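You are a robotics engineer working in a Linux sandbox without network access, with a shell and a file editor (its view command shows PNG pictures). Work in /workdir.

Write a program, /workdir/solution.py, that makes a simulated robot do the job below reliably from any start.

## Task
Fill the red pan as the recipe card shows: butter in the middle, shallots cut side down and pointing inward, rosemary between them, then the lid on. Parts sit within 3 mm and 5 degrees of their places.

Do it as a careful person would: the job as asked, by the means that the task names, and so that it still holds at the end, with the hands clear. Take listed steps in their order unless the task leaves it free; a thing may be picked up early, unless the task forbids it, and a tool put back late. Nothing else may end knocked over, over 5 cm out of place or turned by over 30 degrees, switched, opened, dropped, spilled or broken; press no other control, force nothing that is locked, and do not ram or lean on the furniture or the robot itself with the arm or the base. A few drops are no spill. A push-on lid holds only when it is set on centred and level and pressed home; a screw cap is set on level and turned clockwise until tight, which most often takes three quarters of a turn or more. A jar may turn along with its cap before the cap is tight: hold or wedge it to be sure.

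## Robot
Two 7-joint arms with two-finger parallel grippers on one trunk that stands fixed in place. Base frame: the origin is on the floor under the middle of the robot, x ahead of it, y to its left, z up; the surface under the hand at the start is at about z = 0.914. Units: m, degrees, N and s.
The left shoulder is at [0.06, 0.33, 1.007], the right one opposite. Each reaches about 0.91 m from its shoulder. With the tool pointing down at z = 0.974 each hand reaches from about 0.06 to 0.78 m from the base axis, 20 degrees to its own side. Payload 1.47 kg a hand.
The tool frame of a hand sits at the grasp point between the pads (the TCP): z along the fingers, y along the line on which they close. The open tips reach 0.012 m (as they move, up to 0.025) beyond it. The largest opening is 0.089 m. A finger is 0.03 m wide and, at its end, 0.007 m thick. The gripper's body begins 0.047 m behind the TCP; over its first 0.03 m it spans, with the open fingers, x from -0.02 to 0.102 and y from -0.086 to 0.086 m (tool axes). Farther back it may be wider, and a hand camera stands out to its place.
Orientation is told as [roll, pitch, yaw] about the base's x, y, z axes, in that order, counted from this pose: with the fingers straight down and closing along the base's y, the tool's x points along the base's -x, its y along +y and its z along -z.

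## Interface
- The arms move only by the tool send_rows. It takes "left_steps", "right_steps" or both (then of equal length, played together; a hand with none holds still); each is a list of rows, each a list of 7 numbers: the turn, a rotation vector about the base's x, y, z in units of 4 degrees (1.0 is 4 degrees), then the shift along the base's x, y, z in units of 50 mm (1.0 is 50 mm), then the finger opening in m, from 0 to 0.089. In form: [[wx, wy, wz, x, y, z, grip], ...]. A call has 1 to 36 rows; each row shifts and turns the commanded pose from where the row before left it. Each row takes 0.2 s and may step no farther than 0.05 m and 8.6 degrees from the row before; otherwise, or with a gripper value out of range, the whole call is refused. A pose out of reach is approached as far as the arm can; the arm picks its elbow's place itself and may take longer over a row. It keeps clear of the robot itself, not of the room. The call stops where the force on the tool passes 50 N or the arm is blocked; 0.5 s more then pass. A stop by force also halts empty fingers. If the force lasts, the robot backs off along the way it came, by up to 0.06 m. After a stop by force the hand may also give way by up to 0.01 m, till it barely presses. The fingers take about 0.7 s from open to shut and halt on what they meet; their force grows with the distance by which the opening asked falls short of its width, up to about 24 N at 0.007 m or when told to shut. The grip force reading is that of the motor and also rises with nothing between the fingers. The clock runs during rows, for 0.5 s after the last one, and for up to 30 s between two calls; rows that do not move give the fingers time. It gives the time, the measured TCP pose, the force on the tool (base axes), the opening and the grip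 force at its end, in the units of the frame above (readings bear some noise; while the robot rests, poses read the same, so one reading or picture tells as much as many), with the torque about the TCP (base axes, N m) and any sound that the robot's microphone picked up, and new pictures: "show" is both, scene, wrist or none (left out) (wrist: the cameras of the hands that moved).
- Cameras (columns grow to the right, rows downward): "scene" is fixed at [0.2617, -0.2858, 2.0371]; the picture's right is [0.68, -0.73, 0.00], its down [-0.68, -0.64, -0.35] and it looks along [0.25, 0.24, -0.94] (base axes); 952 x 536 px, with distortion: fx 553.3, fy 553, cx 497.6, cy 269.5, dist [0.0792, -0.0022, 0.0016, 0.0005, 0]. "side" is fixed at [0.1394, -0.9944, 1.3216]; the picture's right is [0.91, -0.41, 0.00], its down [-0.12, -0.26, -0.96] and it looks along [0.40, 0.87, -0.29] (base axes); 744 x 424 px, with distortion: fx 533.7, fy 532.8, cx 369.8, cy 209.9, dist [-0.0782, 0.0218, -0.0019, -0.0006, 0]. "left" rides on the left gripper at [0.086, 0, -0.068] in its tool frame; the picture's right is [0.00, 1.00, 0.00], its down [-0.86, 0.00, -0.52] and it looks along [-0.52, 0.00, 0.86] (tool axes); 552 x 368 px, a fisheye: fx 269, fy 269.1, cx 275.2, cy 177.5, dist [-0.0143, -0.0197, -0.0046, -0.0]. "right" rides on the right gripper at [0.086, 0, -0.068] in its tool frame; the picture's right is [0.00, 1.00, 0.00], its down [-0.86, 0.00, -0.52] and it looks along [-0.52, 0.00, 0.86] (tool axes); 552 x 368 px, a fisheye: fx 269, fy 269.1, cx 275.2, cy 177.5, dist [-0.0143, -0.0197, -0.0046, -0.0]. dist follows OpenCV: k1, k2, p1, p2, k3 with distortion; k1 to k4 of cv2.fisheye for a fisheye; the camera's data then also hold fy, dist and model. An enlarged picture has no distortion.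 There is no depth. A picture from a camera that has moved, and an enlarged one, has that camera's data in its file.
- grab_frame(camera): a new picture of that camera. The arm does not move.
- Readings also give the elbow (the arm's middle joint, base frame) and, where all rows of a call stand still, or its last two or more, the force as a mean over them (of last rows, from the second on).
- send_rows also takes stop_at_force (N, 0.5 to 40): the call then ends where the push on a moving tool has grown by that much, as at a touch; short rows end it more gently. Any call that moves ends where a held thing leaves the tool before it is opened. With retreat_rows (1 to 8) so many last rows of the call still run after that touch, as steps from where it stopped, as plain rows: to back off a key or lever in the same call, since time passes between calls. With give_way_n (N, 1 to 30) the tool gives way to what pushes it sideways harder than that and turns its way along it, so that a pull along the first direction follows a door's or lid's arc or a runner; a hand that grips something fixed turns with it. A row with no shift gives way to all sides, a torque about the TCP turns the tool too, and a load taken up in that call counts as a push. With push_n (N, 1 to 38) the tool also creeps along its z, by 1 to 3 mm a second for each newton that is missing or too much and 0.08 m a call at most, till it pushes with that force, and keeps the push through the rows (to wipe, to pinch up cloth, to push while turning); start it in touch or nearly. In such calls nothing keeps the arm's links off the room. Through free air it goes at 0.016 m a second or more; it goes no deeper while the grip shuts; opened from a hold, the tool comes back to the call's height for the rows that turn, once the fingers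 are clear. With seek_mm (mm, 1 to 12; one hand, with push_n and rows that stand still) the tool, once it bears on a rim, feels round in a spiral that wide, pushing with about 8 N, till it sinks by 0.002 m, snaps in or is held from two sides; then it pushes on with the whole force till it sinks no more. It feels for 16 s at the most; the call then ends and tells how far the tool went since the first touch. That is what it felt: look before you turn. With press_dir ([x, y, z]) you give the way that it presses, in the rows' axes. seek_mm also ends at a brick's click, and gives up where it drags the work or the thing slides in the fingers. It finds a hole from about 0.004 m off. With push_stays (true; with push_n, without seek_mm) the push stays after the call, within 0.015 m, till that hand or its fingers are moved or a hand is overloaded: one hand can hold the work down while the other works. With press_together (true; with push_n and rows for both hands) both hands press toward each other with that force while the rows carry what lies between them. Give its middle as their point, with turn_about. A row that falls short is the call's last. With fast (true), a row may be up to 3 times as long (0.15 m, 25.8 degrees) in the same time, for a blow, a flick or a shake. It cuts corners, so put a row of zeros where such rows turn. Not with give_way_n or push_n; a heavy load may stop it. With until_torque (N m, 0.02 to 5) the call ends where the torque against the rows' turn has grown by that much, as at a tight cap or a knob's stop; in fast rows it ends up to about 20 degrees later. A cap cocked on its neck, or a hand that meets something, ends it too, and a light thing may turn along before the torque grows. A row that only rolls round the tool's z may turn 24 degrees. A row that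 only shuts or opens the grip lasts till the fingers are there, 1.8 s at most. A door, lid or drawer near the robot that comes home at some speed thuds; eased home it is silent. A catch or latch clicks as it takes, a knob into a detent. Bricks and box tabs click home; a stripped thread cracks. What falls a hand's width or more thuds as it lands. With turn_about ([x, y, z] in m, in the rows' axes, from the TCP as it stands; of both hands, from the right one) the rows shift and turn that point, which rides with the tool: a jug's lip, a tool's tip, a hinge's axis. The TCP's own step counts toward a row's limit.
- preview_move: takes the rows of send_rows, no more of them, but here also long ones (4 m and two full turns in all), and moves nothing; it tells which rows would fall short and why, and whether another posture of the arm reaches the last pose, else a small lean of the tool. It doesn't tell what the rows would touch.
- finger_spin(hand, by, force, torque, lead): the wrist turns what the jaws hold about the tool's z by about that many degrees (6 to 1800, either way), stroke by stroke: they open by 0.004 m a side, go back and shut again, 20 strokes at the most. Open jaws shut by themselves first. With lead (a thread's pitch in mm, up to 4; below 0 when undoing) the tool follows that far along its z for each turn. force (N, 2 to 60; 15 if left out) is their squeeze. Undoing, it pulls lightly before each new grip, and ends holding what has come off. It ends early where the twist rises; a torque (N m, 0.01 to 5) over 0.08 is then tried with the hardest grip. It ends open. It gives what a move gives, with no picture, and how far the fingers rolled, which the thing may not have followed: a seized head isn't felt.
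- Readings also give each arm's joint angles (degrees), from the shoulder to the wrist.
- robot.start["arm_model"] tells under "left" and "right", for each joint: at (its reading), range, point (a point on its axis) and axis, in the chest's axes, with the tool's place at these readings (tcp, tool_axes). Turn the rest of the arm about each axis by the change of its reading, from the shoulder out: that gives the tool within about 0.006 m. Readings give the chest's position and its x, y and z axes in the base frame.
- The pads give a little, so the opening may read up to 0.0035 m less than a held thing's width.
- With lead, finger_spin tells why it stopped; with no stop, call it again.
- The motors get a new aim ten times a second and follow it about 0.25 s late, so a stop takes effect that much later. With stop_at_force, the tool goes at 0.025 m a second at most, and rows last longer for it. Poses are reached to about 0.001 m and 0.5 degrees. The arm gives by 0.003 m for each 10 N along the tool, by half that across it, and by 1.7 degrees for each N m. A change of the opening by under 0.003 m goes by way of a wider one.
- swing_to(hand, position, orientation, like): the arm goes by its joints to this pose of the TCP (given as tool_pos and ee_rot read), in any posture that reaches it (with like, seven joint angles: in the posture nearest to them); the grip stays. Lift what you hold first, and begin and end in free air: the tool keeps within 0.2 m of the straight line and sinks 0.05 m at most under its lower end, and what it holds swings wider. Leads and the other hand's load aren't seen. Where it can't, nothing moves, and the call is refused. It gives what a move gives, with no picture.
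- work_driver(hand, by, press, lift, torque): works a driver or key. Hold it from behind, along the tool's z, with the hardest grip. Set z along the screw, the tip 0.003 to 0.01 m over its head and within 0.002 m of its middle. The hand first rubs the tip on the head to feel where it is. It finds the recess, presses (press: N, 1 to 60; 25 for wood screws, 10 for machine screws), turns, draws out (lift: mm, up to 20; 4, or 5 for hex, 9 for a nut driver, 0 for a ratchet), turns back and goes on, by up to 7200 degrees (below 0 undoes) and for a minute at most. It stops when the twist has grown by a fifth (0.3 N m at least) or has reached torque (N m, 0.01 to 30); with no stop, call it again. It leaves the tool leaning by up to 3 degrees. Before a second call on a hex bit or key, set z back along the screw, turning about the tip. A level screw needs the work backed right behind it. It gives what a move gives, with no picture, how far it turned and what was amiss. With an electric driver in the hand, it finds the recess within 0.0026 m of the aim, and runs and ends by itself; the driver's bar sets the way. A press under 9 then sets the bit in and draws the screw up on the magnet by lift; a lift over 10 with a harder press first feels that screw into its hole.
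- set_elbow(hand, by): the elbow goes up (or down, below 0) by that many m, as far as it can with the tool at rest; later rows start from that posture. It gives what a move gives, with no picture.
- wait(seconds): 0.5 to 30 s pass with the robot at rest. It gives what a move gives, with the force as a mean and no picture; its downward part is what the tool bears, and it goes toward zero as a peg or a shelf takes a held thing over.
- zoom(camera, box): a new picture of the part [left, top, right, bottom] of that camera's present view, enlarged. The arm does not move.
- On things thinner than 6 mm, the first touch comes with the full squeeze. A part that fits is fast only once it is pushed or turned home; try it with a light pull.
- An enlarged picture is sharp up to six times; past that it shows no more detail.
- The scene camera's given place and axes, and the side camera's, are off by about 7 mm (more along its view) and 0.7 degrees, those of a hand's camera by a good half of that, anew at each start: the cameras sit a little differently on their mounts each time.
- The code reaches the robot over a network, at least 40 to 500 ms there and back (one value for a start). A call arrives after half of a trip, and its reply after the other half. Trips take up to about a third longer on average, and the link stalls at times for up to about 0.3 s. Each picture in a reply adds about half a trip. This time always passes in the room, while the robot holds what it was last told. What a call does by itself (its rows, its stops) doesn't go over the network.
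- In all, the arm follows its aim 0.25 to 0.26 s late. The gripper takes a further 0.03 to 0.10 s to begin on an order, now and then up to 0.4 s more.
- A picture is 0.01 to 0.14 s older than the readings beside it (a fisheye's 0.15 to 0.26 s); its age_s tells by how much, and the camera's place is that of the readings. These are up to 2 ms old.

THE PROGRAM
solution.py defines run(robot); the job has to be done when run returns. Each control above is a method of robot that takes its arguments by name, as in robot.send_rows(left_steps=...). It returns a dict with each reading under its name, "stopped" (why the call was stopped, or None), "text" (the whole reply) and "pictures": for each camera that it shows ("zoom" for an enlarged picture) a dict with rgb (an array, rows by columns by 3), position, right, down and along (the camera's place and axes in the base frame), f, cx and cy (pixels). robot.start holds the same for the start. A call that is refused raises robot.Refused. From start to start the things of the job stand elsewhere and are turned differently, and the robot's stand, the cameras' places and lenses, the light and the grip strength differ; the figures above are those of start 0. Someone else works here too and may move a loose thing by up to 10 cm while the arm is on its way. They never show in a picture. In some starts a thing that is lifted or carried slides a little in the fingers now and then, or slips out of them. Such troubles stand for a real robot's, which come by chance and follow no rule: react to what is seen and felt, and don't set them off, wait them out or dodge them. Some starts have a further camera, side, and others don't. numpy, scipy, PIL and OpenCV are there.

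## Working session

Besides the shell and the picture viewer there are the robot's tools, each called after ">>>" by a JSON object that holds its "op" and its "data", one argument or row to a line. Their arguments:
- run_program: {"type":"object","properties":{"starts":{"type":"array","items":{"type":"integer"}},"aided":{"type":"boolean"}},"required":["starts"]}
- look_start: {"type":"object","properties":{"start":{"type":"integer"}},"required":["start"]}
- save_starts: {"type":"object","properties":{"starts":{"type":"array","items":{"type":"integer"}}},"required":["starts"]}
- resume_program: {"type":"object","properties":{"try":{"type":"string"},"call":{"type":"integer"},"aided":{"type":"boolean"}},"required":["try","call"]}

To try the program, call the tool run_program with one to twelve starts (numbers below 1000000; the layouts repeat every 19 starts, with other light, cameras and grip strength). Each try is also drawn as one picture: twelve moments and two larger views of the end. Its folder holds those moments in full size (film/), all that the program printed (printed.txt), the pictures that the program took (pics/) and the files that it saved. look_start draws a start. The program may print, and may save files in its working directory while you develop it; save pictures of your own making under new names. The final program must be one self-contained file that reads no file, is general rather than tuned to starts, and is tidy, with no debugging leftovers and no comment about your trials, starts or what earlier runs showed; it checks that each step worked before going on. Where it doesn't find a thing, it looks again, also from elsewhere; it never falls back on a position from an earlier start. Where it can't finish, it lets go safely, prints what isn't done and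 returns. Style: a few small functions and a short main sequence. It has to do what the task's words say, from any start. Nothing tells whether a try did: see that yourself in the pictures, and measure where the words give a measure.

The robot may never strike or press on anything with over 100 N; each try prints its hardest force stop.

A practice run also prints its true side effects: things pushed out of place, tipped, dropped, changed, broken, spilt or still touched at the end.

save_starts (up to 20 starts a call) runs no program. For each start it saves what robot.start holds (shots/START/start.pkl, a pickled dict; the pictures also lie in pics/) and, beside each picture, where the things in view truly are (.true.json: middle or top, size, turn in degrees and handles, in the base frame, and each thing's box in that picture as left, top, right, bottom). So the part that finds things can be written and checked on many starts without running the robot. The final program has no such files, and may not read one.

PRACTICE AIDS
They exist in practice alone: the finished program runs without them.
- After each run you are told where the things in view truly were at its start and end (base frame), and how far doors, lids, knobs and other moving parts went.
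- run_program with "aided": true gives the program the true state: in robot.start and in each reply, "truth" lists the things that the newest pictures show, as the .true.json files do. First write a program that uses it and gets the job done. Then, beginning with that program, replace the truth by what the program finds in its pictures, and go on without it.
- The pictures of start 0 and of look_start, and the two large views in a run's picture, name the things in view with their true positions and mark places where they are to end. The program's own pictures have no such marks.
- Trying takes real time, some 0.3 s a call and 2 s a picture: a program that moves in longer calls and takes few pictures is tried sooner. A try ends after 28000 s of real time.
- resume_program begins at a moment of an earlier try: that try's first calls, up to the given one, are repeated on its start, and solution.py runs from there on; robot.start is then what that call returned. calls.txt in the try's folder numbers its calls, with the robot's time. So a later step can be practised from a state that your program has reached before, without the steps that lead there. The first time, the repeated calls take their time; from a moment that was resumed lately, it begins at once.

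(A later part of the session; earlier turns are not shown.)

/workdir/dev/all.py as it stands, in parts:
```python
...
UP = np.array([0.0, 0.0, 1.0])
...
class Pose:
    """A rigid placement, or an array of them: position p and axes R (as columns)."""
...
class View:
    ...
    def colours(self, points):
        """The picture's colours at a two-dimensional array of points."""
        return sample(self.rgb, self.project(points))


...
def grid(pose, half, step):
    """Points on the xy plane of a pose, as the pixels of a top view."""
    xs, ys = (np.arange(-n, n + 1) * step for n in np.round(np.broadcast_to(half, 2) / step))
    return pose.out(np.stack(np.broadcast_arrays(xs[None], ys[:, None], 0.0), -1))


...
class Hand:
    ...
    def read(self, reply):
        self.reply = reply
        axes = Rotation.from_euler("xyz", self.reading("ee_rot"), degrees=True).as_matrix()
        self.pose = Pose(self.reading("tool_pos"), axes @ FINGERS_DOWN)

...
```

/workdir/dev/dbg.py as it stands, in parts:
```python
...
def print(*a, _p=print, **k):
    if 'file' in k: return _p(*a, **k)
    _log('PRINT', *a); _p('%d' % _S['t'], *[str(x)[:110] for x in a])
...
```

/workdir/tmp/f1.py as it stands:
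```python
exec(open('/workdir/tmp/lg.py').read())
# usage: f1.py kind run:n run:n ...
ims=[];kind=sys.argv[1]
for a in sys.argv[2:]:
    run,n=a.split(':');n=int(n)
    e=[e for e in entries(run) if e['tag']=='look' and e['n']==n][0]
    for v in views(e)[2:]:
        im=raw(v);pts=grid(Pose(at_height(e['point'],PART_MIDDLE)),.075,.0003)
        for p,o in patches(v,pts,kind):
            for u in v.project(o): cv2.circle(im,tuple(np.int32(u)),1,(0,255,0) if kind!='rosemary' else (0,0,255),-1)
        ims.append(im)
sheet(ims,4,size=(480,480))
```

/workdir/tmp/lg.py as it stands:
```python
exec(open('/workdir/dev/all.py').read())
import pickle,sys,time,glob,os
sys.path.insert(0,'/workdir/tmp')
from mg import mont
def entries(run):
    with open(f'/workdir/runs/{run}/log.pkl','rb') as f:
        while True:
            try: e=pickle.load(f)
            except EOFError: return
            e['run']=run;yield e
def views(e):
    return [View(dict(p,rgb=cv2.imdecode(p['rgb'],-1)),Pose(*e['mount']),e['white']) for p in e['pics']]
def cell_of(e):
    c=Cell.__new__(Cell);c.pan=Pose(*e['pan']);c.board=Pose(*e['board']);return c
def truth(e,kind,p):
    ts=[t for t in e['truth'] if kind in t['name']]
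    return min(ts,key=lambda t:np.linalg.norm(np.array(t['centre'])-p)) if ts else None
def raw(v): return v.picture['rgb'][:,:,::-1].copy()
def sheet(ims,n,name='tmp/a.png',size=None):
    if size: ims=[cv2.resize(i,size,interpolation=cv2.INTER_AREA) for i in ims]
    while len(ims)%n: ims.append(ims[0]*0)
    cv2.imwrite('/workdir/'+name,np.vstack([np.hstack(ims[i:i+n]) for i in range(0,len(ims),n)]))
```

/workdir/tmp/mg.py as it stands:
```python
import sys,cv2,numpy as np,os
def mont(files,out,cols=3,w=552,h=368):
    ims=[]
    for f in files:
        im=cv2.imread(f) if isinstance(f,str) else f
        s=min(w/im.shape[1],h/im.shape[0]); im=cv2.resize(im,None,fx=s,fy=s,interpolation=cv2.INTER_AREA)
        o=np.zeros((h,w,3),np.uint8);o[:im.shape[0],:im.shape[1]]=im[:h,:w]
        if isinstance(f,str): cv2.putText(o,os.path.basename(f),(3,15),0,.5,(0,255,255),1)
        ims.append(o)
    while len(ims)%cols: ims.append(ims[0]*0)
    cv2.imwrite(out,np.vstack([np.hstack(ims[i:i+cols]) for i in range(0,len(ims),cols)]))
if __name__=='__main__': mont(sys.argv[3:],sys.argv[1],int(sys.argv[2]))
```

```bash
cd /workdir; OMP_NUM_THREADS=1 python tmp/f1.py butter 011_start47:36 011_start47:67 011_start47:155 011_start47:185; cat > tmp/g4.py <<'EOF'
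exec(open('/workdir/tmp/lg.py').read())
for run in sys.argv[1:]:
  for e in entries(run):
    if e['tag']!='look' or e['kind']!='butter': continue
    t=truth(e,'butter',e['point'])
    if not t: continue
    out=[]
    for v in views(e)[2:]:
        rgb=v.colours(grid(Pose(np.array(t['centre'])+.008*UP),.008,.001)).reshape(-1,3).mean(0);r,g,b=rgb/(rgb.mean()+.03)
        out.append('raw%s 2g-r-b %.2f g-r %.2f r-b %.2f L %.2f'%(np.int32(rgb*e['white']),2*g-r-b,g-r,r-b,rgb.mean()))
    print(run,e['n'],np.int32(e['white']),' | '.join(out))
    if e['n']>160: break
EOF
OMP_NUM_THREADS=1 python tmp/g4.py $(cd runs; ls -d 011*) 
```

```text
011_start38 38 [112 105 101] raw[238 213 134] 2g-r-b 0.32 g-r -0.05 r-b 0.43 L 1.83 | raw[227 200 116] 2g-r-b 0.36 g-r -0.07 r-b 0.51 L 1.69
011_start38 63 [88 82 79] raw[198 171  98] 2g-r-b 0.35 g-r -0.09 r-b 0.53 L 1.85 | raw[187 161  92] 2g-r-b 0.35 g-r -0.09 r-b 0.54 L 1.75
011_start38 472 [88 82 79] raw[171 147  83] 2g-r-b 0.36 g-r -0.09 r-b 0.54 L 1.59 | raw[193 166  95] 2g-r-b 0.35 g-r -0.09 r-b 0.54 L 1.80
011_start39 36 [100  96  93] raw[217 192 115] 2g-r-b 0.34 g-r -0.09 r-b 0.51 L 1.80 | raw[231 205 125] 2g-r-b 0.32 g-r -0.08 r-b 0.49 L 1.92
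011_start39 81 [100  96  93] raw[212 188 113] 2g-r-b 0.33 g-r -0.09 r-b 0.51 L 1.76 | raw[195 172 103] 2g-r-b 0.34 g-r -0.09 r-b 0.51 L 1.61
011_start39 105 [100  96  93] raw[201 178 108] 2g-r-b 0.32 g-r -0.09 r-b 0.50 L 1.67 | raw[194 171  99] 2g-r-b 0.35 g-r -0.09 r-b 0.53 L 1.60
011_start39 584 [100  96  93] raw[198 175 106] 2g-r-b 0.32 g-r -0.09 r-b 0.50 L 1.64 | raw[204 180 105] 2g-r-b 0.35 g-r -0.09 r-b 0.53 L 1.68
011_start40 36 [78 80 84] raw[165 153  98] 2g-r-b 0.33 g-r -0.10 r-b 0.53 L 1.73 | raw[175 163 104] 2g-r-b 0.33 g-r -0.10 r-b 0.53 L 1.83
011_start40 63 [78 80 84] raw[157 146  93] 2g-r-b 0.33 g-r -0.10 r-b 0.53 L 1.64 | raw[157 146  91] 2g-r-b 0.34 g-r -0.10 r-b 0.55 L 1.64
011_start40 590 [78 80 84] raw[162 151  96] 2g-r-b 0.33 g-r -0.10 r-b 0.53 L 1.70 | raw[178 165 104] 2g-r-b 0.34 g-r -0.10 r-b 0.54 L 1.86
011_start41 36 [73 66 59] raw[224 193 104] 2g-r-b 0.38 g-r -0.06 r-b 0.50 L 2.58 | raw[222 191 102] 2g-r-b 0.38 g-r -0.06 r-b 0.51 L 2.55
011_start41 61 [73 66 59] raw[182 154  81] 2g-r-b 0.37 g-r -0.08 r-b 0.54 L 2.07 | raw[185 156  81] 2g-r-b 0.37 g-r -0.09 r-b 0.55 L 2.09
011_start41 421 [73 66 59] raw[191 161  86] 2g-r-b 0.37 g-r -0.08 r-b 0.53 L 2.16 | raw[201 170  89] 2g-r-b 0.37 g-r -0.09 r-b 0.55 L 2.27
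011_start42 38 [94 89 85] raw[242 223 152] 2g-r-b 0.28 g-r -0.02 r-b 0.33 L 2.28 | raw[245 218 127] 2g-r-b 0.36 g-r -0.07 r-b 0.49 L 2.18
011_start42 66 [81 78 74] raw[173 153  90] 2g-r-b 0.33 g-r -0.09 r-b 0.51 L 1.77 | raw[162 143  81] 2g-r-b 0.36 g-r -0.09 r-b 0.54 L 1.64
011_start42 404 [81 78 74] raw[171 151  89] 2g-r-b 0.33 g-r -0.09 r-b 0.51 L 1.75 | raw[177 156  88] 2g-r-b 0.35 g-r -0.09 r-b 0.54 L 1.79
011_start43 36 [65 64 59] raw[177 161  89] 2g-r-b 0.36 g-r -0.09 r-b 0.54 L 2.23 | raw[170 154  85] 2g-r-b 0.36 g-r -0.09 r-b 0.54 L 2.14
011_start43 63 [65 64 59] raw[153 137  75] 2g-r-b 0.36 g-r -0.10 r-b 0.55 L 1.91 | raw[157 141  76] 2g-r-b 0.37 g-r -0.10 r-b 0.57 L 1.96
011_start43 438 [65 64 59] raw[158 143  78] 2g-r-b 0.36 g-r -0.10 r-b 0.55 L 1.99 | raw[152 137  74] 2g-r-b 0.37 g-r -0.10 r-b 0.57 L 1.90
011_start44 36 [86 82 78] raw[224 196 113] 2g-r-b 0.34 g-r -0.09 r-b 0.53 L 2.15 | raw[224 196 117] 2g-r-b 0.32 g-r -0.09 r-b 0.50 L 2.16
011_start44 61 [86 82 78] raw[203 176 101] 2g-r-b 0.34 g-r -0.10 r-b 0.53 L 1.93 | raw[216 188 109] 2g-r-b 0.33 g-r -0.10 r-b 0.52 L 2.06
011_start44 579 [86 82 78] raw[202 176 101] 2g-r-b 0.34 g-r -0.10 r-b 0.53 L 1.93 | raw[215 187 109] 2g-r-b 0.33 g-r -0.09 r-b 0.52 L 2.06
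011_start45 36 [76 74 71] raw[199 182 110] 2g-r-b 0.34 g-r -0.07 r-b 0.48 L 2.21 | raw[179 162  93] 2g-r-b 0.37 g-r -0.08 r-b 0.53 L 1.95
011_start45 63 [76 74 71] raw[159 143  84] 2g-r-b 0.32 g-r -0.10 r-b 0.52 L 1.74 | raw[174 156  89] 2g-r-b 0.34 g-r -0.10 r-b 0.55 L 1.88
011_start45 612 [76 74 71] raw[174 156  93] 2g-r-b 0.32 g-r -0.10 r-b 0.51 L 1.91 | raw[166 149  85] 2g-r-b 0.35 g-r -0.10 r-b 0.55 L 1.80
011_start46 36 [98 93 91] raw[220 195 116] 2g-r-b 0.34 g-r -0.09 r-b 0.52 L 1.86 | raw[213 189 119] 2g-r-b 0.31 g-r -0.08 r-b 0.47 L 1.83
011_start46 65 [98 93 91] raw[228 202 121] 2g-r-b 0.34 g-r -0.09 r-b 0.51 L 1.93 | raw[224 198 122] 2g-r-b 0.32 g-r -0.09 r-b 0.49 L 1.91
011_start46 92 [98 93 91] raw[191 167  98] 2g-r-b 0.34 g-r -0.10 r-b 0.54 L 1.60 | raw[254 227 135] 2g-r-b 0.36 g-r -0.08 r-b 0.51 L 2.16
011_start46 543 [98 93 91] raw[211 184 108] 2g-r-b 0.34 g-r -0.10 r-b 0.54 L 1.77 | raw[231 202 120] 2g-r-b 0.33 g-r -0.10 r-b 0.53 L 1.94
011_start47 36 [95 91 85] raw[251 250 205] 2g-r-b 0.16 g-r 0.04 r-b 0.09 L 2.59 | raw[254 254 205] 2g-r-b 0.18 g-r 0.04 r-b 0.10 L 2.62
011_start47 67 [95 91 85] raw[253 253 231] 2g-r-b 0.06 g-r 0.04 r-b -0.02 L 2.72 | raw[254 254 219] 2g-r-b 0.12 g-r 0.04 r-b 0.04 L 2.68
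011_start47 97 [95 91 85] raw[241 238 182] 2g-r-b 0.21 g-r 0.03 r-b 0.16 L 2.43 | raw[254 254 200] 2g-r-b 0.20 g-r 0.04 r-b 0.12 L 2.60
011_start47 129 [128 123 117] raw[243 239 203] 2g-r-b 0.14 g-r 0.03 r-b 0.08 L 1.85 | raw[224 222 189] 2g-r-b 0.15 g-r 0.04 r-b 0.08 L 1.72
011_start47 155 [95 91 85] raw[254 254 169] 2g-r-b 0.36 g-r 0.04 r-b 0.27 L 2.48 | raw[254 254 163] 2g-r-b 0.39 g-r 0.04 r-b 0.30 L 2.46
011_start47 185 [95 91 85] raw[254 253 155] 2g-r-b 0.43 g-r 0.04 r-b 0.35 L 2.42 | raw[250 235 149] 2g-r-b 0.32 g-r -0.03 r-b 0.37 L 2.32
011_start48 36 [119 110  99] raw[251 221 125] 2g-r-b 0.36 g-r -0.05 r-b 0.46 L 1.79 | raw[254 231 133] 2g-r-b 0.38 g-r -0.02 r-b 0.42 L 1.86
011_start48 63 [119 110  99] raw[251 217 120] 2g-r-b 0.34 g-r -0.08 r-b 0.50 L 1.76 | raw[253 223 126] 2g-r-b 0.35 g-r -0.05 r-b 0.46 L 1.81
011_start48 391 [119 110  99] raw[254 222 123] 2g-r-b 0.36 g-r -0.06 r-b 0.48 L 1.80 | raw[254 236 134] 2g-r-b 0.41 g-r 0.00 r-b 0.41 L 1.87
011_start49 38 [107  98  91] raw[219 186 102] 2g-r-b 0.37 g-r -0.08 r-b 0.54 L 1.69 | raw[217 184 102] 2g-r-b 0.37 g-r -0.08 r-b 0.53 L 1.68
011_start49 65 [87 87 86] raw[175 161  96] 2g-r-b 0.35 g-r -0.09 r-b 0.54 L 1.66 | raw[194 179 109] 2g-r-b 0.33 g-r -0.09 r-b 0.52 L 1.85
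011_start49 92 [87 87 86] raw[171 157  92] 2g-r-b 0.35 g-r -0.10 r-b 0.54 L 1.61 | raw[201 184 110] 2g-r-b 0.35 g-r -0.10 r-b 0.54 L 1.90
011_start49 547 [87 87 86] raw[175 161  95] 2g-r-b 0.35 g-r -0.10 r-b 0.54 L 1.65 | raw[190 175 103] 2g-r-b 0.35 g-r -0.10 r-b 0.54 L 1.80
```

View /workdir/tmp/a.png

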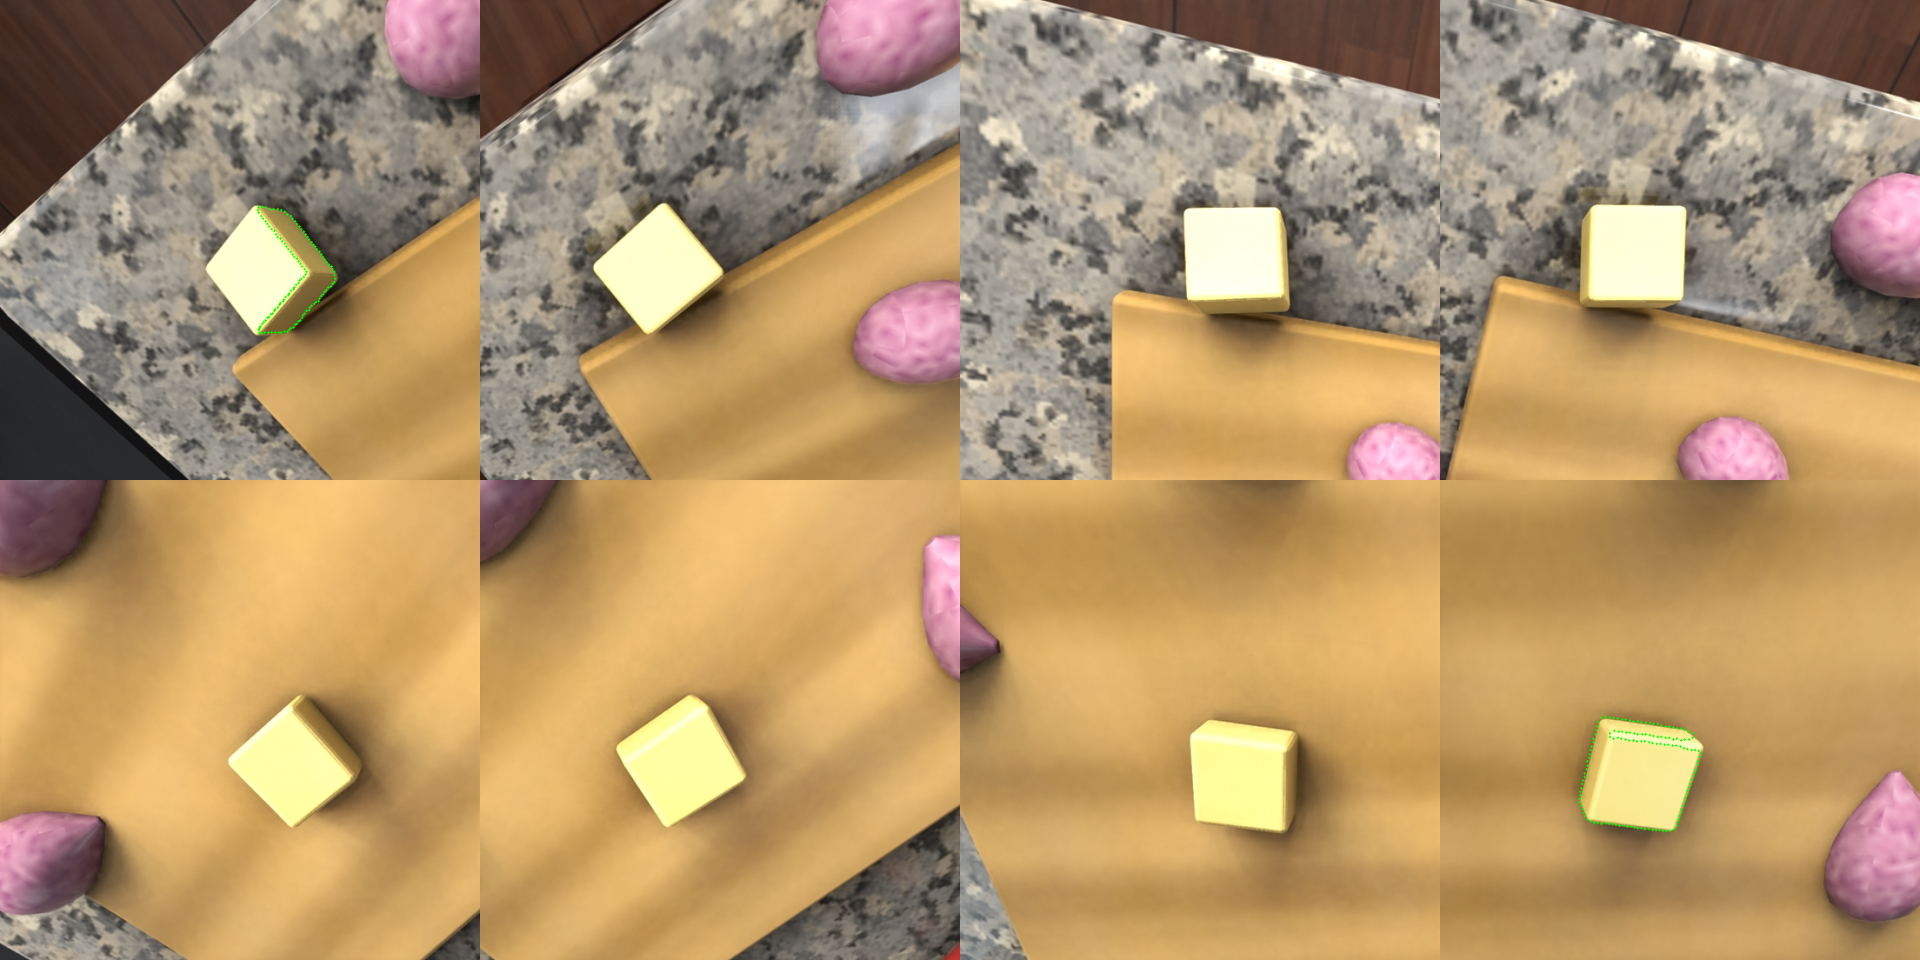

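```bash
cd /workdir; cat > tmp/tr.sh <<'EOF'
#!/bin/bash
# context of each trouble
for r in "$@"; do echo "=== $r"; grep -v "    [a-z]* \[\|  rim \|spot_knob\|changed by as much" runs/$r/log.txt | grep -B${B:-3} -A${A:-3} "PRINT.*again\|SOUND" | cut -c1-190; done
EOF
chmod +x tmp/tr.sh; tmp/tr.sh 011_start39 011_start42 011_start44 011_start45
```

```text
=== 011_start39
 122.3 #37 CARRY Rb> lean 0/0 twist -37/-43 spin 90 pitch 0 roll 0 at [0.0, 0.0, -7.0] w 28/40 goal [0.46, -0.2754, 0.9275] -124.8
 145.0 #48   took right p[0.3799, 0.0576, 0.9531] tw-37 lean0 j7 39 w27.9 g15.8 F[-0.6, 0.0, 3.1] d[0.6, 0.6, 0.3] r[-0.1, -0.0, 0.1]
 149.1 #49   stopped send_rows stopped in row 17 (right hand): the held thing left the tool; the commanded pose is now the measured one
 152.2 #51 PRINT butter: stopped in row 17 (right hand): the held thing left the tool; the commanded pose is now the measured one; looking again
 209.7 #75 survey pan [0.4601, -0.2754, 0.919] -124.8 ([0.7, -0.9, 0.0], -125.0) board  cpu 99
 249.5 #81 inspect butter [0.4117, -0.0826, 0.9225] -94.1 tilt 0 err [-0.3, -0.6, 0.5] yaw -0.1 tilt 0/0
 249.5 #82 CARRY Rb> lean 0/0 twist 51/-43 spin 0 pitch 0 roll 0 at [0.0, 0.0, -7.0] w 28/40 goal [0.4601, -0.2754, 0.9275] 145.2
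--
 305.6 #112 CARRY Rs> lean 0/0 twist 28/-147 spin 15 pitch 0 roll 0 at [-6.0, -0.0, -8.0] w 35/47 goal [0.5179, -0.2427, 0.9285] -150.5
 325.6 #121   took right p[0.4629, 0.0179, 0.953] tw27 lean0 j7 -24 w33.0 g10.7 F[-0.1, 0.3, 2.2] d[0.1, 0.4, 0.7] r[0.2, 0.0, -0.0]
 327.9 #122   stopped send_rows stopped in row 8 (right hand): the held thing left the tool; the commanded pose is now the measured one
 331.1 #124 PRINT shallot: stopped in row 8 (right hand): the held thing left the tool; the commanded pose is now the measured one; looking again
 392.2 #148 survey pan [0.46, -0.2754, 0.919] -124.8 ([0.6, -0.9, 0.0], -125.0) board  cpu 147
 432.9 #154 inspect shallot [0.3851, 0.1392, 0.9355] -136.4 tilt 0 err [0.1, 0.2, 0.5] yaw 0.6 tilt 0/0
 432.9 #155 CARRY Rs> lean 0/0 twist -12/18 spin 0 pitch 0 roll 0 at [-6.0, -0.0, -8.0] w 33/45 goal [0.5178, -0.2427, 0.9285] -150.5
--
 490.4 #188 CARRY Rs> lean 0/0 twist 14/-116 spin 0 pitch 0 roll 0 at [-6.0, 0.0, -8.0] w 33/45 goal [0.4705, -0.2098, 0.9285] -99.1
 512.2 #199   took right p[0.4653, 0.0165, 0.9527] tw14 lean0 j7 -9 w32.4 g13.2 F[0.5, 0.0, 0.1] d[0.9, -0.1, 0.2] r[-0.2, -0.2, -0.2]
 515.1 #200   stopped send_rows stopped in row 11 (right hand): the held thing left the tool; the commanded pose is now the measured one
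 518.4 #202 PRINT shallot: stopped in row 11 (right hand): the held thing left the tool; the commanded pose is now the measured one; looking again
 576.9 #226 survey pan [0.4601, -0.2753, 0.919] -124.8 ([0.8, -0.8, 0.0], -125.0) board  cpu 190
 617.8 #232 inspect shallot [0.3219, 0.152, 0.9235] 82.3 tilt 0 err [-0.1, -0.0, 0.5] yaw -0.7 tilt 0/0
 626.1 #234 NUDGE [0.3506, 0.1479, 0.9526] [0.3286, 0.1488, 0.9526]
--
1358.4 #642 LID [[0.392, -0.59, 0.972], [0.392, -0.59, 0.976], [0.398, -0.599, 0.976], [0.398, -0.599, 1.034], [0.46, -0.275, 1.034], [0.46, -0.275, 1.015]] lean 0
1376.6 #653   took right p[0.392, -0.5906, 0.9719] tw-0 lean0 j7 6 w35.7 g27.2 F[1.3, 0.2, -0.4] d[0.5, -0.6, 0.3] r[0.1, -0.1, -0.4]
1381.2 #655   stopped send_rows stopped in row 13 (right hand): the held thing left the tool; the commanded pose is now the measured one
1384.6 #657 PRINT lid: stopped in row 13 (right hand): the held thing left the tool; the commanded pose is now the measured one; looking again
1428.1 #673 knob [0.3969, -0.5978, 0.9585] {'name': 'glass pan lid', 'centre': [0.397, -0.598, 0.94], 'size': [0.242, 0.242, 0.052], 'yaw': -90.0, 'tilt': 0, 'foot_top_z': [0.914, 0.966]}
1428.1 #673 LID [[0.397, -0.598, 0.971], [0.397, -0.598, 0.975], [0.397, -0.598, 0.975], [0.397, -0.598, 1.034], [0.46, -0.275, 1.034], [0.46, -0.275, 1.015]] lean 0
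1445.8 #683   took right p[0.3969, -0.5979, 0.9708] tw-0 lean0 j7 1 w35.8 g26.9 F[0.2, -0.1, 0.8] d[-0.0, -0.1, -0.6] r[-0.1, -0.0, -0.0]
=== 011_start42
 445.1 #229 CARRY Ls~ lean 11/20 twist 28/-62 spin 0 pitch 20 roll 0 at [-6.0, -0.0, -2.9] w 33/45 goal [0.522, 0.0985, 0.9355] 91.5
 465.4 #241   took left p[0.6693, 0.2006, 0.9575] tw28 lean11 j7 38 w26.9 g8.2 F[1.6, -0.1, 3.6] d[0.4, 0.0, 1.8] r[-0.0, -0.1, -0.0]
 466.6 #242   stopped send_rows stopped in row 3 (left hand): the held thing left the tool; the commanded pose is now the measured one
 469.6 #244 PRINT shallot: stopped in row 3 (left hand): the held thing left the tool; the commanded pose is now the measured one; looking again
 519.2 #266 survey pan [0.5596, -0.2243, 0.919] -125.0 ([0.0, 0.3, 0.0], -125.0) board  cpu 131
 561.4 #274 inspect shallot [0.6636, 0.2059, 0.9352] -163.6 tilt 25 err [-0.4, 0.9, 1.2] yaw -0.6 tilt 25/25
 561.4 #275 CARRY Ls~ lean 5/20 twist 27/-61 spin 0 pitch 20 roll -0 at [-12.3, 0.0, -2.9] w 33/45 goal [0.5217, 0.0987, 0.9355] 91.5
=== 011_start44
 427.1 #191 inspect shallot [0.6828, 0.2323, 0.9235] 22.5 tilt 0 err [-0.2, -0.7, 0.5] yaw -0.5 tilt 0/0
 427.1 #192 CARRY Ls~ lean 0/0 twist 32/117 spin 0 pitch 0 roll 0 at [-6.0, -0.0, -8.0] w 33/45 goal [0.4452, 0.1949, 0.9355] 96.9
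 451.2 #203   took left p[0.6763, 0.2298, 0.9401] tw32 lean0 j7 34 w32.5 g12.5 F[-0.3, 0.0, -0.3] d[-1.0, -0.2, -0.4] r[0.1, 0.4, -0.0]
 459.2 #206 PRINT shallot: the shallot slipped from the fingers; looking again
 520.3 #229 survey pan [0.5041, -0.0773, 0.919] -121.0 ([-0.2, -0.5, 0.0], -121.0) board err [-0.1, -0.2, 0.0] yaw -0.1 tilt 0/0 cpu 123
 561.3 #235 inspect shallot [0.4425, 0.1962, 0.9355] 97.8 tilt 0 err [0.5, 0.2, 0.5] yaw 0.8 tilt 0/0
 561.3 #236 CARRY Rs> lean 0/0 twist 44/89 spin 0 pitch 0 roll 0 at [-6.0, 0.0, -8.0] w 33/45 goal [0.5273, -0.1395, 0.9285] 110.5
 582.0 #245   took right p[0.4438, 0.1903, 0.9521] tw44 lean0 j7 -38 w32.9 g13.9 F[-0.3, -0.2, 1.0] d[0.5, 0.0, -0.4] r[0.3, 0.1, 0.1]
 585.2 #246   stopped send_rows stopped in row 12 (right hand): the held thing left the tool; the commanded pose is now the measured one
 588.5 #248 PRINT shallot: stopped in row 12 (right hand): the held thing left the tool; the commanded pose is now the measured one; looking again
 653.8 #272 survey pan [0.5041, -0.0772, 0.919] -121.0 ([-0.2, -0.3, 0.0], -121.0) board err [0.6, -0.2, 0.0] yaw 0.0 tilt 0/0 cpu 160
 694.5 #278 inspect shallot [0.4498, 0.1617, 0.9355] 99.8 tilt 0 err [-0.2, -0.3, 0.5] yaw -0.2 tilt 0/0
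 694.5 #279 CARRY Rs> lean 0/0 twist 49/89 spin 0 pitch 0 roll 0 at [-6.0, 0.0, -8.0] w 33/45 goal [0.5273, -0.1394, 0.9285] 110.4
--
 941.1 #405 CARRY Rs> lean 0/0 twist 19/19 spin -15 pitch 0 roll 0 at [-6.0, 0.0, -8.0] w 35/47 goal [0.4699, -0.1341, 0.9285] 59.0
 964.4 #416   took right p[0.4448, 0.1878, 0.9518] tw19 lean0 j7 -16 w34.1 g10.5 F[-0.1, -0.6, 0.4] d[0.2, -0.4, -0.5] r[0.1, -0.1, 0.1]
 967.5 #417   stopped send_rows stopped in row 11 (right hand): the held thing left the tool; the commanded pose is now the measured one
 970.9 #419 PRINT shallot: stopped in row 11 (right hand): the held thing left the tool; the commanded pose is now the measured one; looking again
1035.8 #443 survey pan [0.504, -0.0773, 0.919] -121.0 ([-0.3, -0.4, 0.0], -121.0) board err [0.4, -0.1, 0.0] yaw 0.0 tilt 0/0 cpu 209
1075.3 #449 inspect shallot [0.4478, 0.1943, 0.9355] 81.7 tilt 0 err [-0.2, 0.3, 0.5] yaw 0.7 tilt 0/0
1075.3 #450 CARRY Rs> lean 0/0 twist 29/35 spin 0 pitch 0 roll 0 at [-18.0, -0.0, -8.0] w 33/45 goal [0.4699, -0.1342, 0.9285] 59.0
=== 011_start45
 367.7 #170 CARRY Ls~ lean 0/0 twist -52/4 spin -30 pitch 0 roll 0 at [-0.5, -2.5, -8.0] w 38/50 goal [0.5019, 0.0675, 0.9355] -176.3
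 387.9 #181   took left p[0.4621, 0.1974, 0.9516] tw-52 lean0 j7 -53 w37.4 g16.5 F[-0.2, -0.3, -0.2] d[0.1, 0.5, -0.5] r[0.1, -0.2, 0.0]
 390.8 #182   stopped send_rows stopped in row 12 (left hand): the held thing left the tool; the commanded pose is now the measured one
 393.8 #184 PRINT shallot: stopped in row 12 (left hand): the held thing left the tool; the commanded pose is now the measured one; looking again
 444.6 #206 survey pan [0.7311, -0.1625, 0.919] -79.1 ([-0.2, 0.3, 0.0], -79.0) board err [-0.4, 0.7, 0.0] yaw -0.1 tilt 0/0 cpu 126
 484.2 #212 inspect shallot [0.4773, 0.1511, 0.9355] 66.8 tilt 0 err [0.3, 0.1, 0.5] yaw -0.2 tilt 0/0
 493.2 #215 CARRY Ls~ lean 0/0 twist -120/4 spin -30 pitch 0 roll 0 at [-0.5, -2.5, -8.0] w 38/50 goal [0.5016, 0.0677, 0.9355] -176.3
--
 605.2 #278 CARRY Ls~ lean 0/0 twist -112/66 spin -45 pitch 0 roll 0 at [4.1, -6.8, -8.0] w 43/55 goal [0.5016, 0.0677, 0.9355] 80.9
 626.9 #289   took left p[0.2961, 0.0573, 0.9392] tw-112 lean0 j7 -110 w41.6 g12.2 F[0.3, -0.4, 0.6] d[0.2, -0.1, -0.4] r[-0.3, -0.0, -0.2]
 629.5 #290   stopped send_rows stopped in row 10 (left hand): the held thing left the tool; the commanded pose is now the measured one
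 632.5 #292 PRINT shallot: stopped in row 10 (left hand): the held thing left the tool; the commanded pose is now the measured one; looking again
 681.8 #314 survey pan [0.7309, -0.1626, 0.919] -79.1 ([-0.4, 0.2, 0.0], -79.0) board err [-0.2, 0.5, 0.0] yaw -0.1 tilt 0/0 cpu 169
 724.7 #322 inspect shallot [0.516, 0.2746, 0.9235] -67.6 tilt 0 err [0.0, -0.4, 0.5] yaw 0.4 tilt 0/0
 724.7 #323 CARRY Ls~ lean 0/0 twist -61/112 spin 0 pitch 0 roll 0 at [-6.0, -0.0, -8.0] w 33/45 goal [0.5018, 0.0675, 0.9355] 80.8
--
 935.2 #440   OFF shallot 0.25 [-0.2, -0.6, 0.0] 1.3
 944.2 #446 inspect rosemary [0.4146, -0.0681, 0.922] 134.6 tilt 0 err [-0.4, -0.1, 0.0] yaw -0.4 tilt 0/135
 944.2 #447 CARRY Rr~ lean 0/0 twist 8/-82 spin -90 pitch 0 roll 0 at [0.0, 6.0, -6.5] w 72/84 goal [0.5018, 0.0675, 0.934] 50.9
 970.7 #462 PRINT rosemary: the fingers shut on nothing; looking again
1027.3 #486 survey pan [0.7311, -0.1627, 0.919] -79.1 ([-0.3, 0.1, 0.0], -79.0) board err [-0.3, 0.5, 0.0] yaw -0.1 tilt 0/0 cpu 217
1066.6 #492 inspect rosemary [0.3483, -0.0099, 0.922] 135.8 tilt 0 err [-0.7, 0.1, 0.0] yaw -0.2 tilt 0/135
1066.6 #493 CARRY Rr~ lean 0/0 twist -2/-81 spin -90 pitch 0 roll 0 at [0.0, 0.0, -6.5] w 72/84 goal [0.5017, 0.0675, 0.934] 50.9
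```

```bash
cd /workdir; tmp/tr.sh 011_start40 011_start41 011_start46 011_start49; grep -h "OFF\|CARRY R.!" runs/011_start{39,40,43,44,46,49}/log.txt | grep -B1 -A1 "CARRY" | cut -c1-150
```

```text
=== 011_start40
 716.9 #391   OFF shallot 0.39 [-0.8, -0.8, 0.0] 0.2
 728.6 #399 inspect rosemary [0.4926, 0.2497, 0.922] 29.4 tilt 0 err [-0.4, -0.3, 0.0] yaw 0.4 tilt 0/90
 728.6 #400 CARRY Lr~ lean 0/0 twist 39/31 spin 0 pitch 0 roll 0 at [12.0, -0.0, -6.5] w 16/28 goal [0.5595, 0.0898, 0.934] 5.9
 756.0 #415 PRINT rosemary: the fingers shut on nothing; looking again
 807.1 #437 survey pan [0.6097, -0.1755, 0.919] -124.9 ([0.3, 0.0, 0.0], -125.0) board err [-0.5, -0.4, 0.0] yaw -0.0 tilt 0/0 cpu 142
 846.0 #443 inspect rosemary [0.42, 0.2071, 0.9279] 37.2 tilt 15 err [0.0, 0.1, -0.1] yaw 0.2 tilt 15/18
 853.8 #446 CARRY Lr~ lean 15/0 twist 57/32 spin 0 pitch 0 roll 0 at [0.0, -0.0, -3.0] w 16/28 goal [0.5595, 0.0896, 0.934] 5.9
=== 011_start41
 650.6 #353   down right p[0.6031, -0.2573, 0.9462] tw-29 lean0 j7 34 w15.9 g17.9 F[0.2, 0.1, 0.9] d[-0.1, 0.9, 0.2] r[0.3, 0.1, -0.0]
 658.6 #361 inspect rosemary [0.6085, -0.2596, 0.927] -20.9 tilt 0 err [0.5, -0.6, 0.0] yaw 0.1 tilt 0/0
 658.6 #361   OFF rosemary 0.26 [-0.5, 0.6, 0.0] 0.3
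 658.6 #361 PRINT rosemary: no free rosemary is in view; looking again
 712.4 #385 survey pan [0.5495, -0.2372, 0.919] -124.1 ([-0.1, -0.3, 0.0], -124.0) board  cpu 140
 751.7 #391 inspect rosemary [0.3865, 0.1958, 0.922] 8.2 tilt 0 err [0.5, -0.2, 0.0] yaw 0.2 tilt 0/0
 751.7 #392 CARRY Rr> lean 0/0 twist -50/116 spin 0 pitch 0 roll 0 at [0.0, 0.0, -6.5] w 16/28 goal [0.506, -0.1907, 0.927] 133.1
=== 011_start46
 276.3 #119   down left p[0.403, 0.0585, 0.9524] tw-86 lean0 j7 -88 w32.2 g13.3 F[-0.3, 0.3, -0.1] d[-0.5, -1.7, -0.1] r[-0.2, 0.0, 0.1]
 291.8 #129 inspect shallot [0.4, 0.0536, 0.9355] -124.2 tilt 0 err [0.0, -0.4, 0.5] yaw -0.2 tilt 0/0
 291.8 #130 CARRY Rs> lean 0/0 twist 7/7 spin 0 pitch 0 roll 0 at [-6.0, -0.0, -8.0] w 33/45 goal [0.518, -0.1423, 0.9285] -150.8
 313.6 #142 PRINT shallot: the fingers shut on nothing; looking again
 368.1 #166 survey pan [0.4602, -0.1748, 0.919] -125.0 ([0.5, -0.1, 0.0], -125.0) board err [0.1, 0.3, 0.0] yaw -0.0 tilt 0/0 cpu 117
 407.5 #172 inspect shallot [0.4635, 0.0633, 0.9355] -120.0 tilt 0 err [0.5, 0.3, 0.5] yaw -0.0 tilt 0/0
 407.5 #173 CARRY Rs> lean 0/0 twist 16/7 spin 0 pitch 0 roll 0 at [-6.0, 0.0, -8.0] w 33/45 goal [0.5181, -0.1423, 0.9285] -150.8
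=== 011_start49
 812.4 #443   took right p[0.4689, -0.0755, 0.9471] tw-78 lean0 j7 79 w15.9 g12.7 F[-0.3, -0.5, 0.3] d[-0.2, -0.1, 1.1] r[0.2, -0.1, -0.4]
 813.6 #444   over right p[0.4682, -0.0787, 0.9512] tw-79 lean0 j7 80 w15.9 g12.7 F[0.6, -0.7, 0.5]
 819.2 #448   down right p[0.4671, -0.0778, 0.9468] tw-80 lean1 j7 81 w15.9 g12.6 F[-0.5, -0.1, 0.1] d[-0.2, 0.4, 0.8] r[-0.4, 0.3, -0.1]
 829.4 #456 PRINT rosemary: the pictures of the rosemary do not agree; looking again
 887.0 #480 survey pan [0.5101, -0.1252, 0.919] -125.1 ([0.4, -0.5, 0.0], -125.0) board err [-0.1, 0.6, 0.0] yaw -0.2 tilt 0/0 cpu 141
 927.2 #486 PRINT rosemary: the pictures of the rosemary do not agree; looking again
 986.2 #510 survey pan [0.5102, -0.125, 0.919] -125.0 ([0.6, -0.4, 0.0], -125.0) board err [0.2, 0.6, 0.0] yaw -0.3 tilt 0/0 cpu 173
1023.0 #516 inspect rosemary [0.4637, -0.0745, 0.927] 131.8 tilt 0 err [-0.3, 0.5, 0.0] yaw -0.2 tilt 0/135
1023.0 #516   OFF rosemary 1.67 [5.0, 0.6, 0.0] -0.3
--
1117.3 #589   OFF rosemary 0.09 [0.2, -0.2, 0.0] -0.1
1159.5 #605 knob [0.4691, -0.4407, 0.958] {'name': 'glass pan lid', 'centre': [0.469, -0.441, 0.94], 'size': [0.242, 0.242, 0.052], 'yaw': -89.0, 'tilt': 0, 'foot_top_z': [0.914, 0.966]}
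1159.5 #605 LID [[0.469, -0.441, 0.971], [0.469, -0.441, 0.975], [0.469, -0.441, 0.975], [0.469, -0.441, 1.034], [0.51, -0.125, 1.034], [0.51, -0.125, 1.015]] lean 0
1183.4 #620 PRINT lid: the fingers shut on nothing; looking again
1223.7 #636 knob [0.5139, -0.4004, 0.9598] {'name': 'glass pan lid', 'centre': [0.513, -0.401, 0.94], 'size': [0.242, 0.242, 0.052], 'yaw': -86.0, 'tilt': 0, 'foot_top_z': [0.914, 0.966]}
1223.7 #636 LID [[0.514, -0.4, 0.973], [0.514, -0.4, 0.977], [0.514, -0.4, 0.977], [0.514, -0.4, 1.034], [0.51, -0.125, 1.034], [0.51, -0.125, 1.015]] lean 0
1239.2 #645   took right p[0.5136, -0.4005, 0.9722] tw0 lean0 j7 -0 w35.8 g18.0 F[-1.2, -0.3, 0.3] d[-0.3, -0.1, -0.5] r[0.1, 0.3, 0.3]
 985.2 #425   OFF shallot 1.10 [0.2, 0.8, 0.0] 5.5
 985.2 #426 CARRY Rs! lean 0/0 twist 1/-5 spin 0 pitch 0 roll 0 at [-6.0, -0.0, -8.0] w 33/45 goal [0.3939, -0.2797, 0.9285] 3.8
1016.9 #445   OFF shallot 0.38 [-1.1, -0.3, 0.0] -0.3
--
 320.0 #154   OFF shallot 0.61 [1.6, -0.9, 0.0] -0.4
 320.0 #155 CARRY Rs! lean 0/0 twist 59/59 spin 0 pitch 0 roll 0 at [-6.0, 0.0, -8.0] w 33/45 goal [0.6204, -0.1099, 0.9285] -99.2
 355.6 #178   OFF shallot 0.75 [-0.6, 2.2, 0.0] 0.1
 355.6 #179 CARRY Rs! lean 0/0 twist 59/59 spin 0 pitch 0 roll 0 at [-6.0, 0.0, -8.0] w 33/45 goal [0.6204, -0.1099, 0.9285] -99.2
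 392.8 #203   OFF shallot 0.30 [0.2, 0.9, 0.0] 0.8
--
1007.5 #538   OFF rosemary 1.16 [-3.4, -0.4, 0.0] 1.9
1007.5 #539 CARRY Rr! lean 0/0 twist -67/-69 spin 0 pitch 0 roll 0 at [0.0, 0.0, -6.5] w 16/28 goal [0.5669, -0.1284, 0.927] 132.3
1043.7 #563   OFF rosemary 0.50 [-0.4, -1.4, 0.0] 1.9
1043.7 #564 CARRY Rr! lean 0/0 twist -67/-69 spin 0 pitch 0 roll 0 at [0.0, 0.0, -6.5] w 16/28 goal [0.5669, -0.1284, 0.927] 132.3
1075.6 #584   OFF rosemary 0.41 [0.1, -1.2, 0.0] 1.7
--
 282.3 #133   OFF shallot 0.55 [1.2, 1.1, 0.0] 0.4
 282.3 #134 CARRY Rs! lean 0/0 twist 64/63 spin 0 pitch 0 roll 0 at [-6.0, 0.0, -8.0] w 33/45 goal [0.6212, -0.1598, 0.9285] -99.4
 317.1 #157   OFF shallot 0.63 [1.8, 0.5, 0.0] 0.1
 317.1 #158 CARRY Rs! lean 0/0 twist 63/63 spin 0 pitch 0 roll 0 at [-6.0, -0.0, -8.0] w 33/45 goal [0.6212, -0.1598, 0.9285] -99.4
 353.2 #182   OFF shallot 0.21 [0.3, 0.6, 0.0] -0.3
--
 456.6 #246   OFF shallot 0.71 [1.9, -1.0, 0.0] 0.2
 456.6 #247 CARRY Rs! lean 0/0 twist -8/-8 spin 0 pitch 0 roll 0 at [-6.0, 0.0, -8.0] w 33/45 goal [0.544, -0.2293, 0.9285] 3.4
 486.4 #268   OFF shallot 0.30 [0.8, -0.5, 0.0] -0.1
--
 240.7 #94   OFF shallot 1.15 [-1.0, 1.4, 0.0] 5.8
 240.7 #95 CARRY Rs! lean 0/0 twist 9/3 spin 0 pitch 0 roll 0 at [-6.0, 0.0, -8.0] w 33/45 goal [0.5597, -0.0407, 0.9285] -146.7
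 281.1 #119   OFF shallot 0.38 [0.7, 0.9, 0.0] -0.3
--
 866.7 #451   OFF rosemary 0.51 [1.1, -1.1, 0.0] -0.1
 866.7 #452 CARRY Rr! lean 0/0 twist -38/-38 spin 0 pitch 0 roll 0 at [0.0, 0.0, -6.5] w 16/28 goal [0.5192, -0.1988, 0.927] -22.2
 900.2 #476   OFF rosemary 0.30 [0.3, 0.9, 0.0] 0.2
--
 753.8 #406   OFF rosemary 0.85 [-1.8, -1.8, 0.0] 2.9
 753.8 #407 CARRY Rr! lean 0/0 twist -77/-80 spin 0 pitch 0 roll 0 at [0.0, 0.0, -6.5] w 16/28 goal [0.4673, -0.0782, 0.927] 132.1
 791.6 #431   OFF rosemary 1.10 [0.9, -3.2, 0.0] 2.3
 791.6 #432 CARRY Rr! lean 0/0 twist -77/-80 spin 0 pitch 0 roll 0 at [0.0, 0.0, -6.5] w 16/28 goal [0.4673, -0.0782, 0.927] 132.1
1023.0 #516   OFF rosemary 1.67 [5.0, 0.6, 0.0] -0.3
1023.0 #517 CARRY Rr! lean 0/0 twist -80/-80 spin 0 pitch 0 roll 0 at [0.0, 0.0, -6.5] w 16/28 goal [0.4675, -0.0777, 0.927] 132.1
1059.0 #541   OFF rosemary 0.12 [0.1, -0.3, 0.0] -0.1
```

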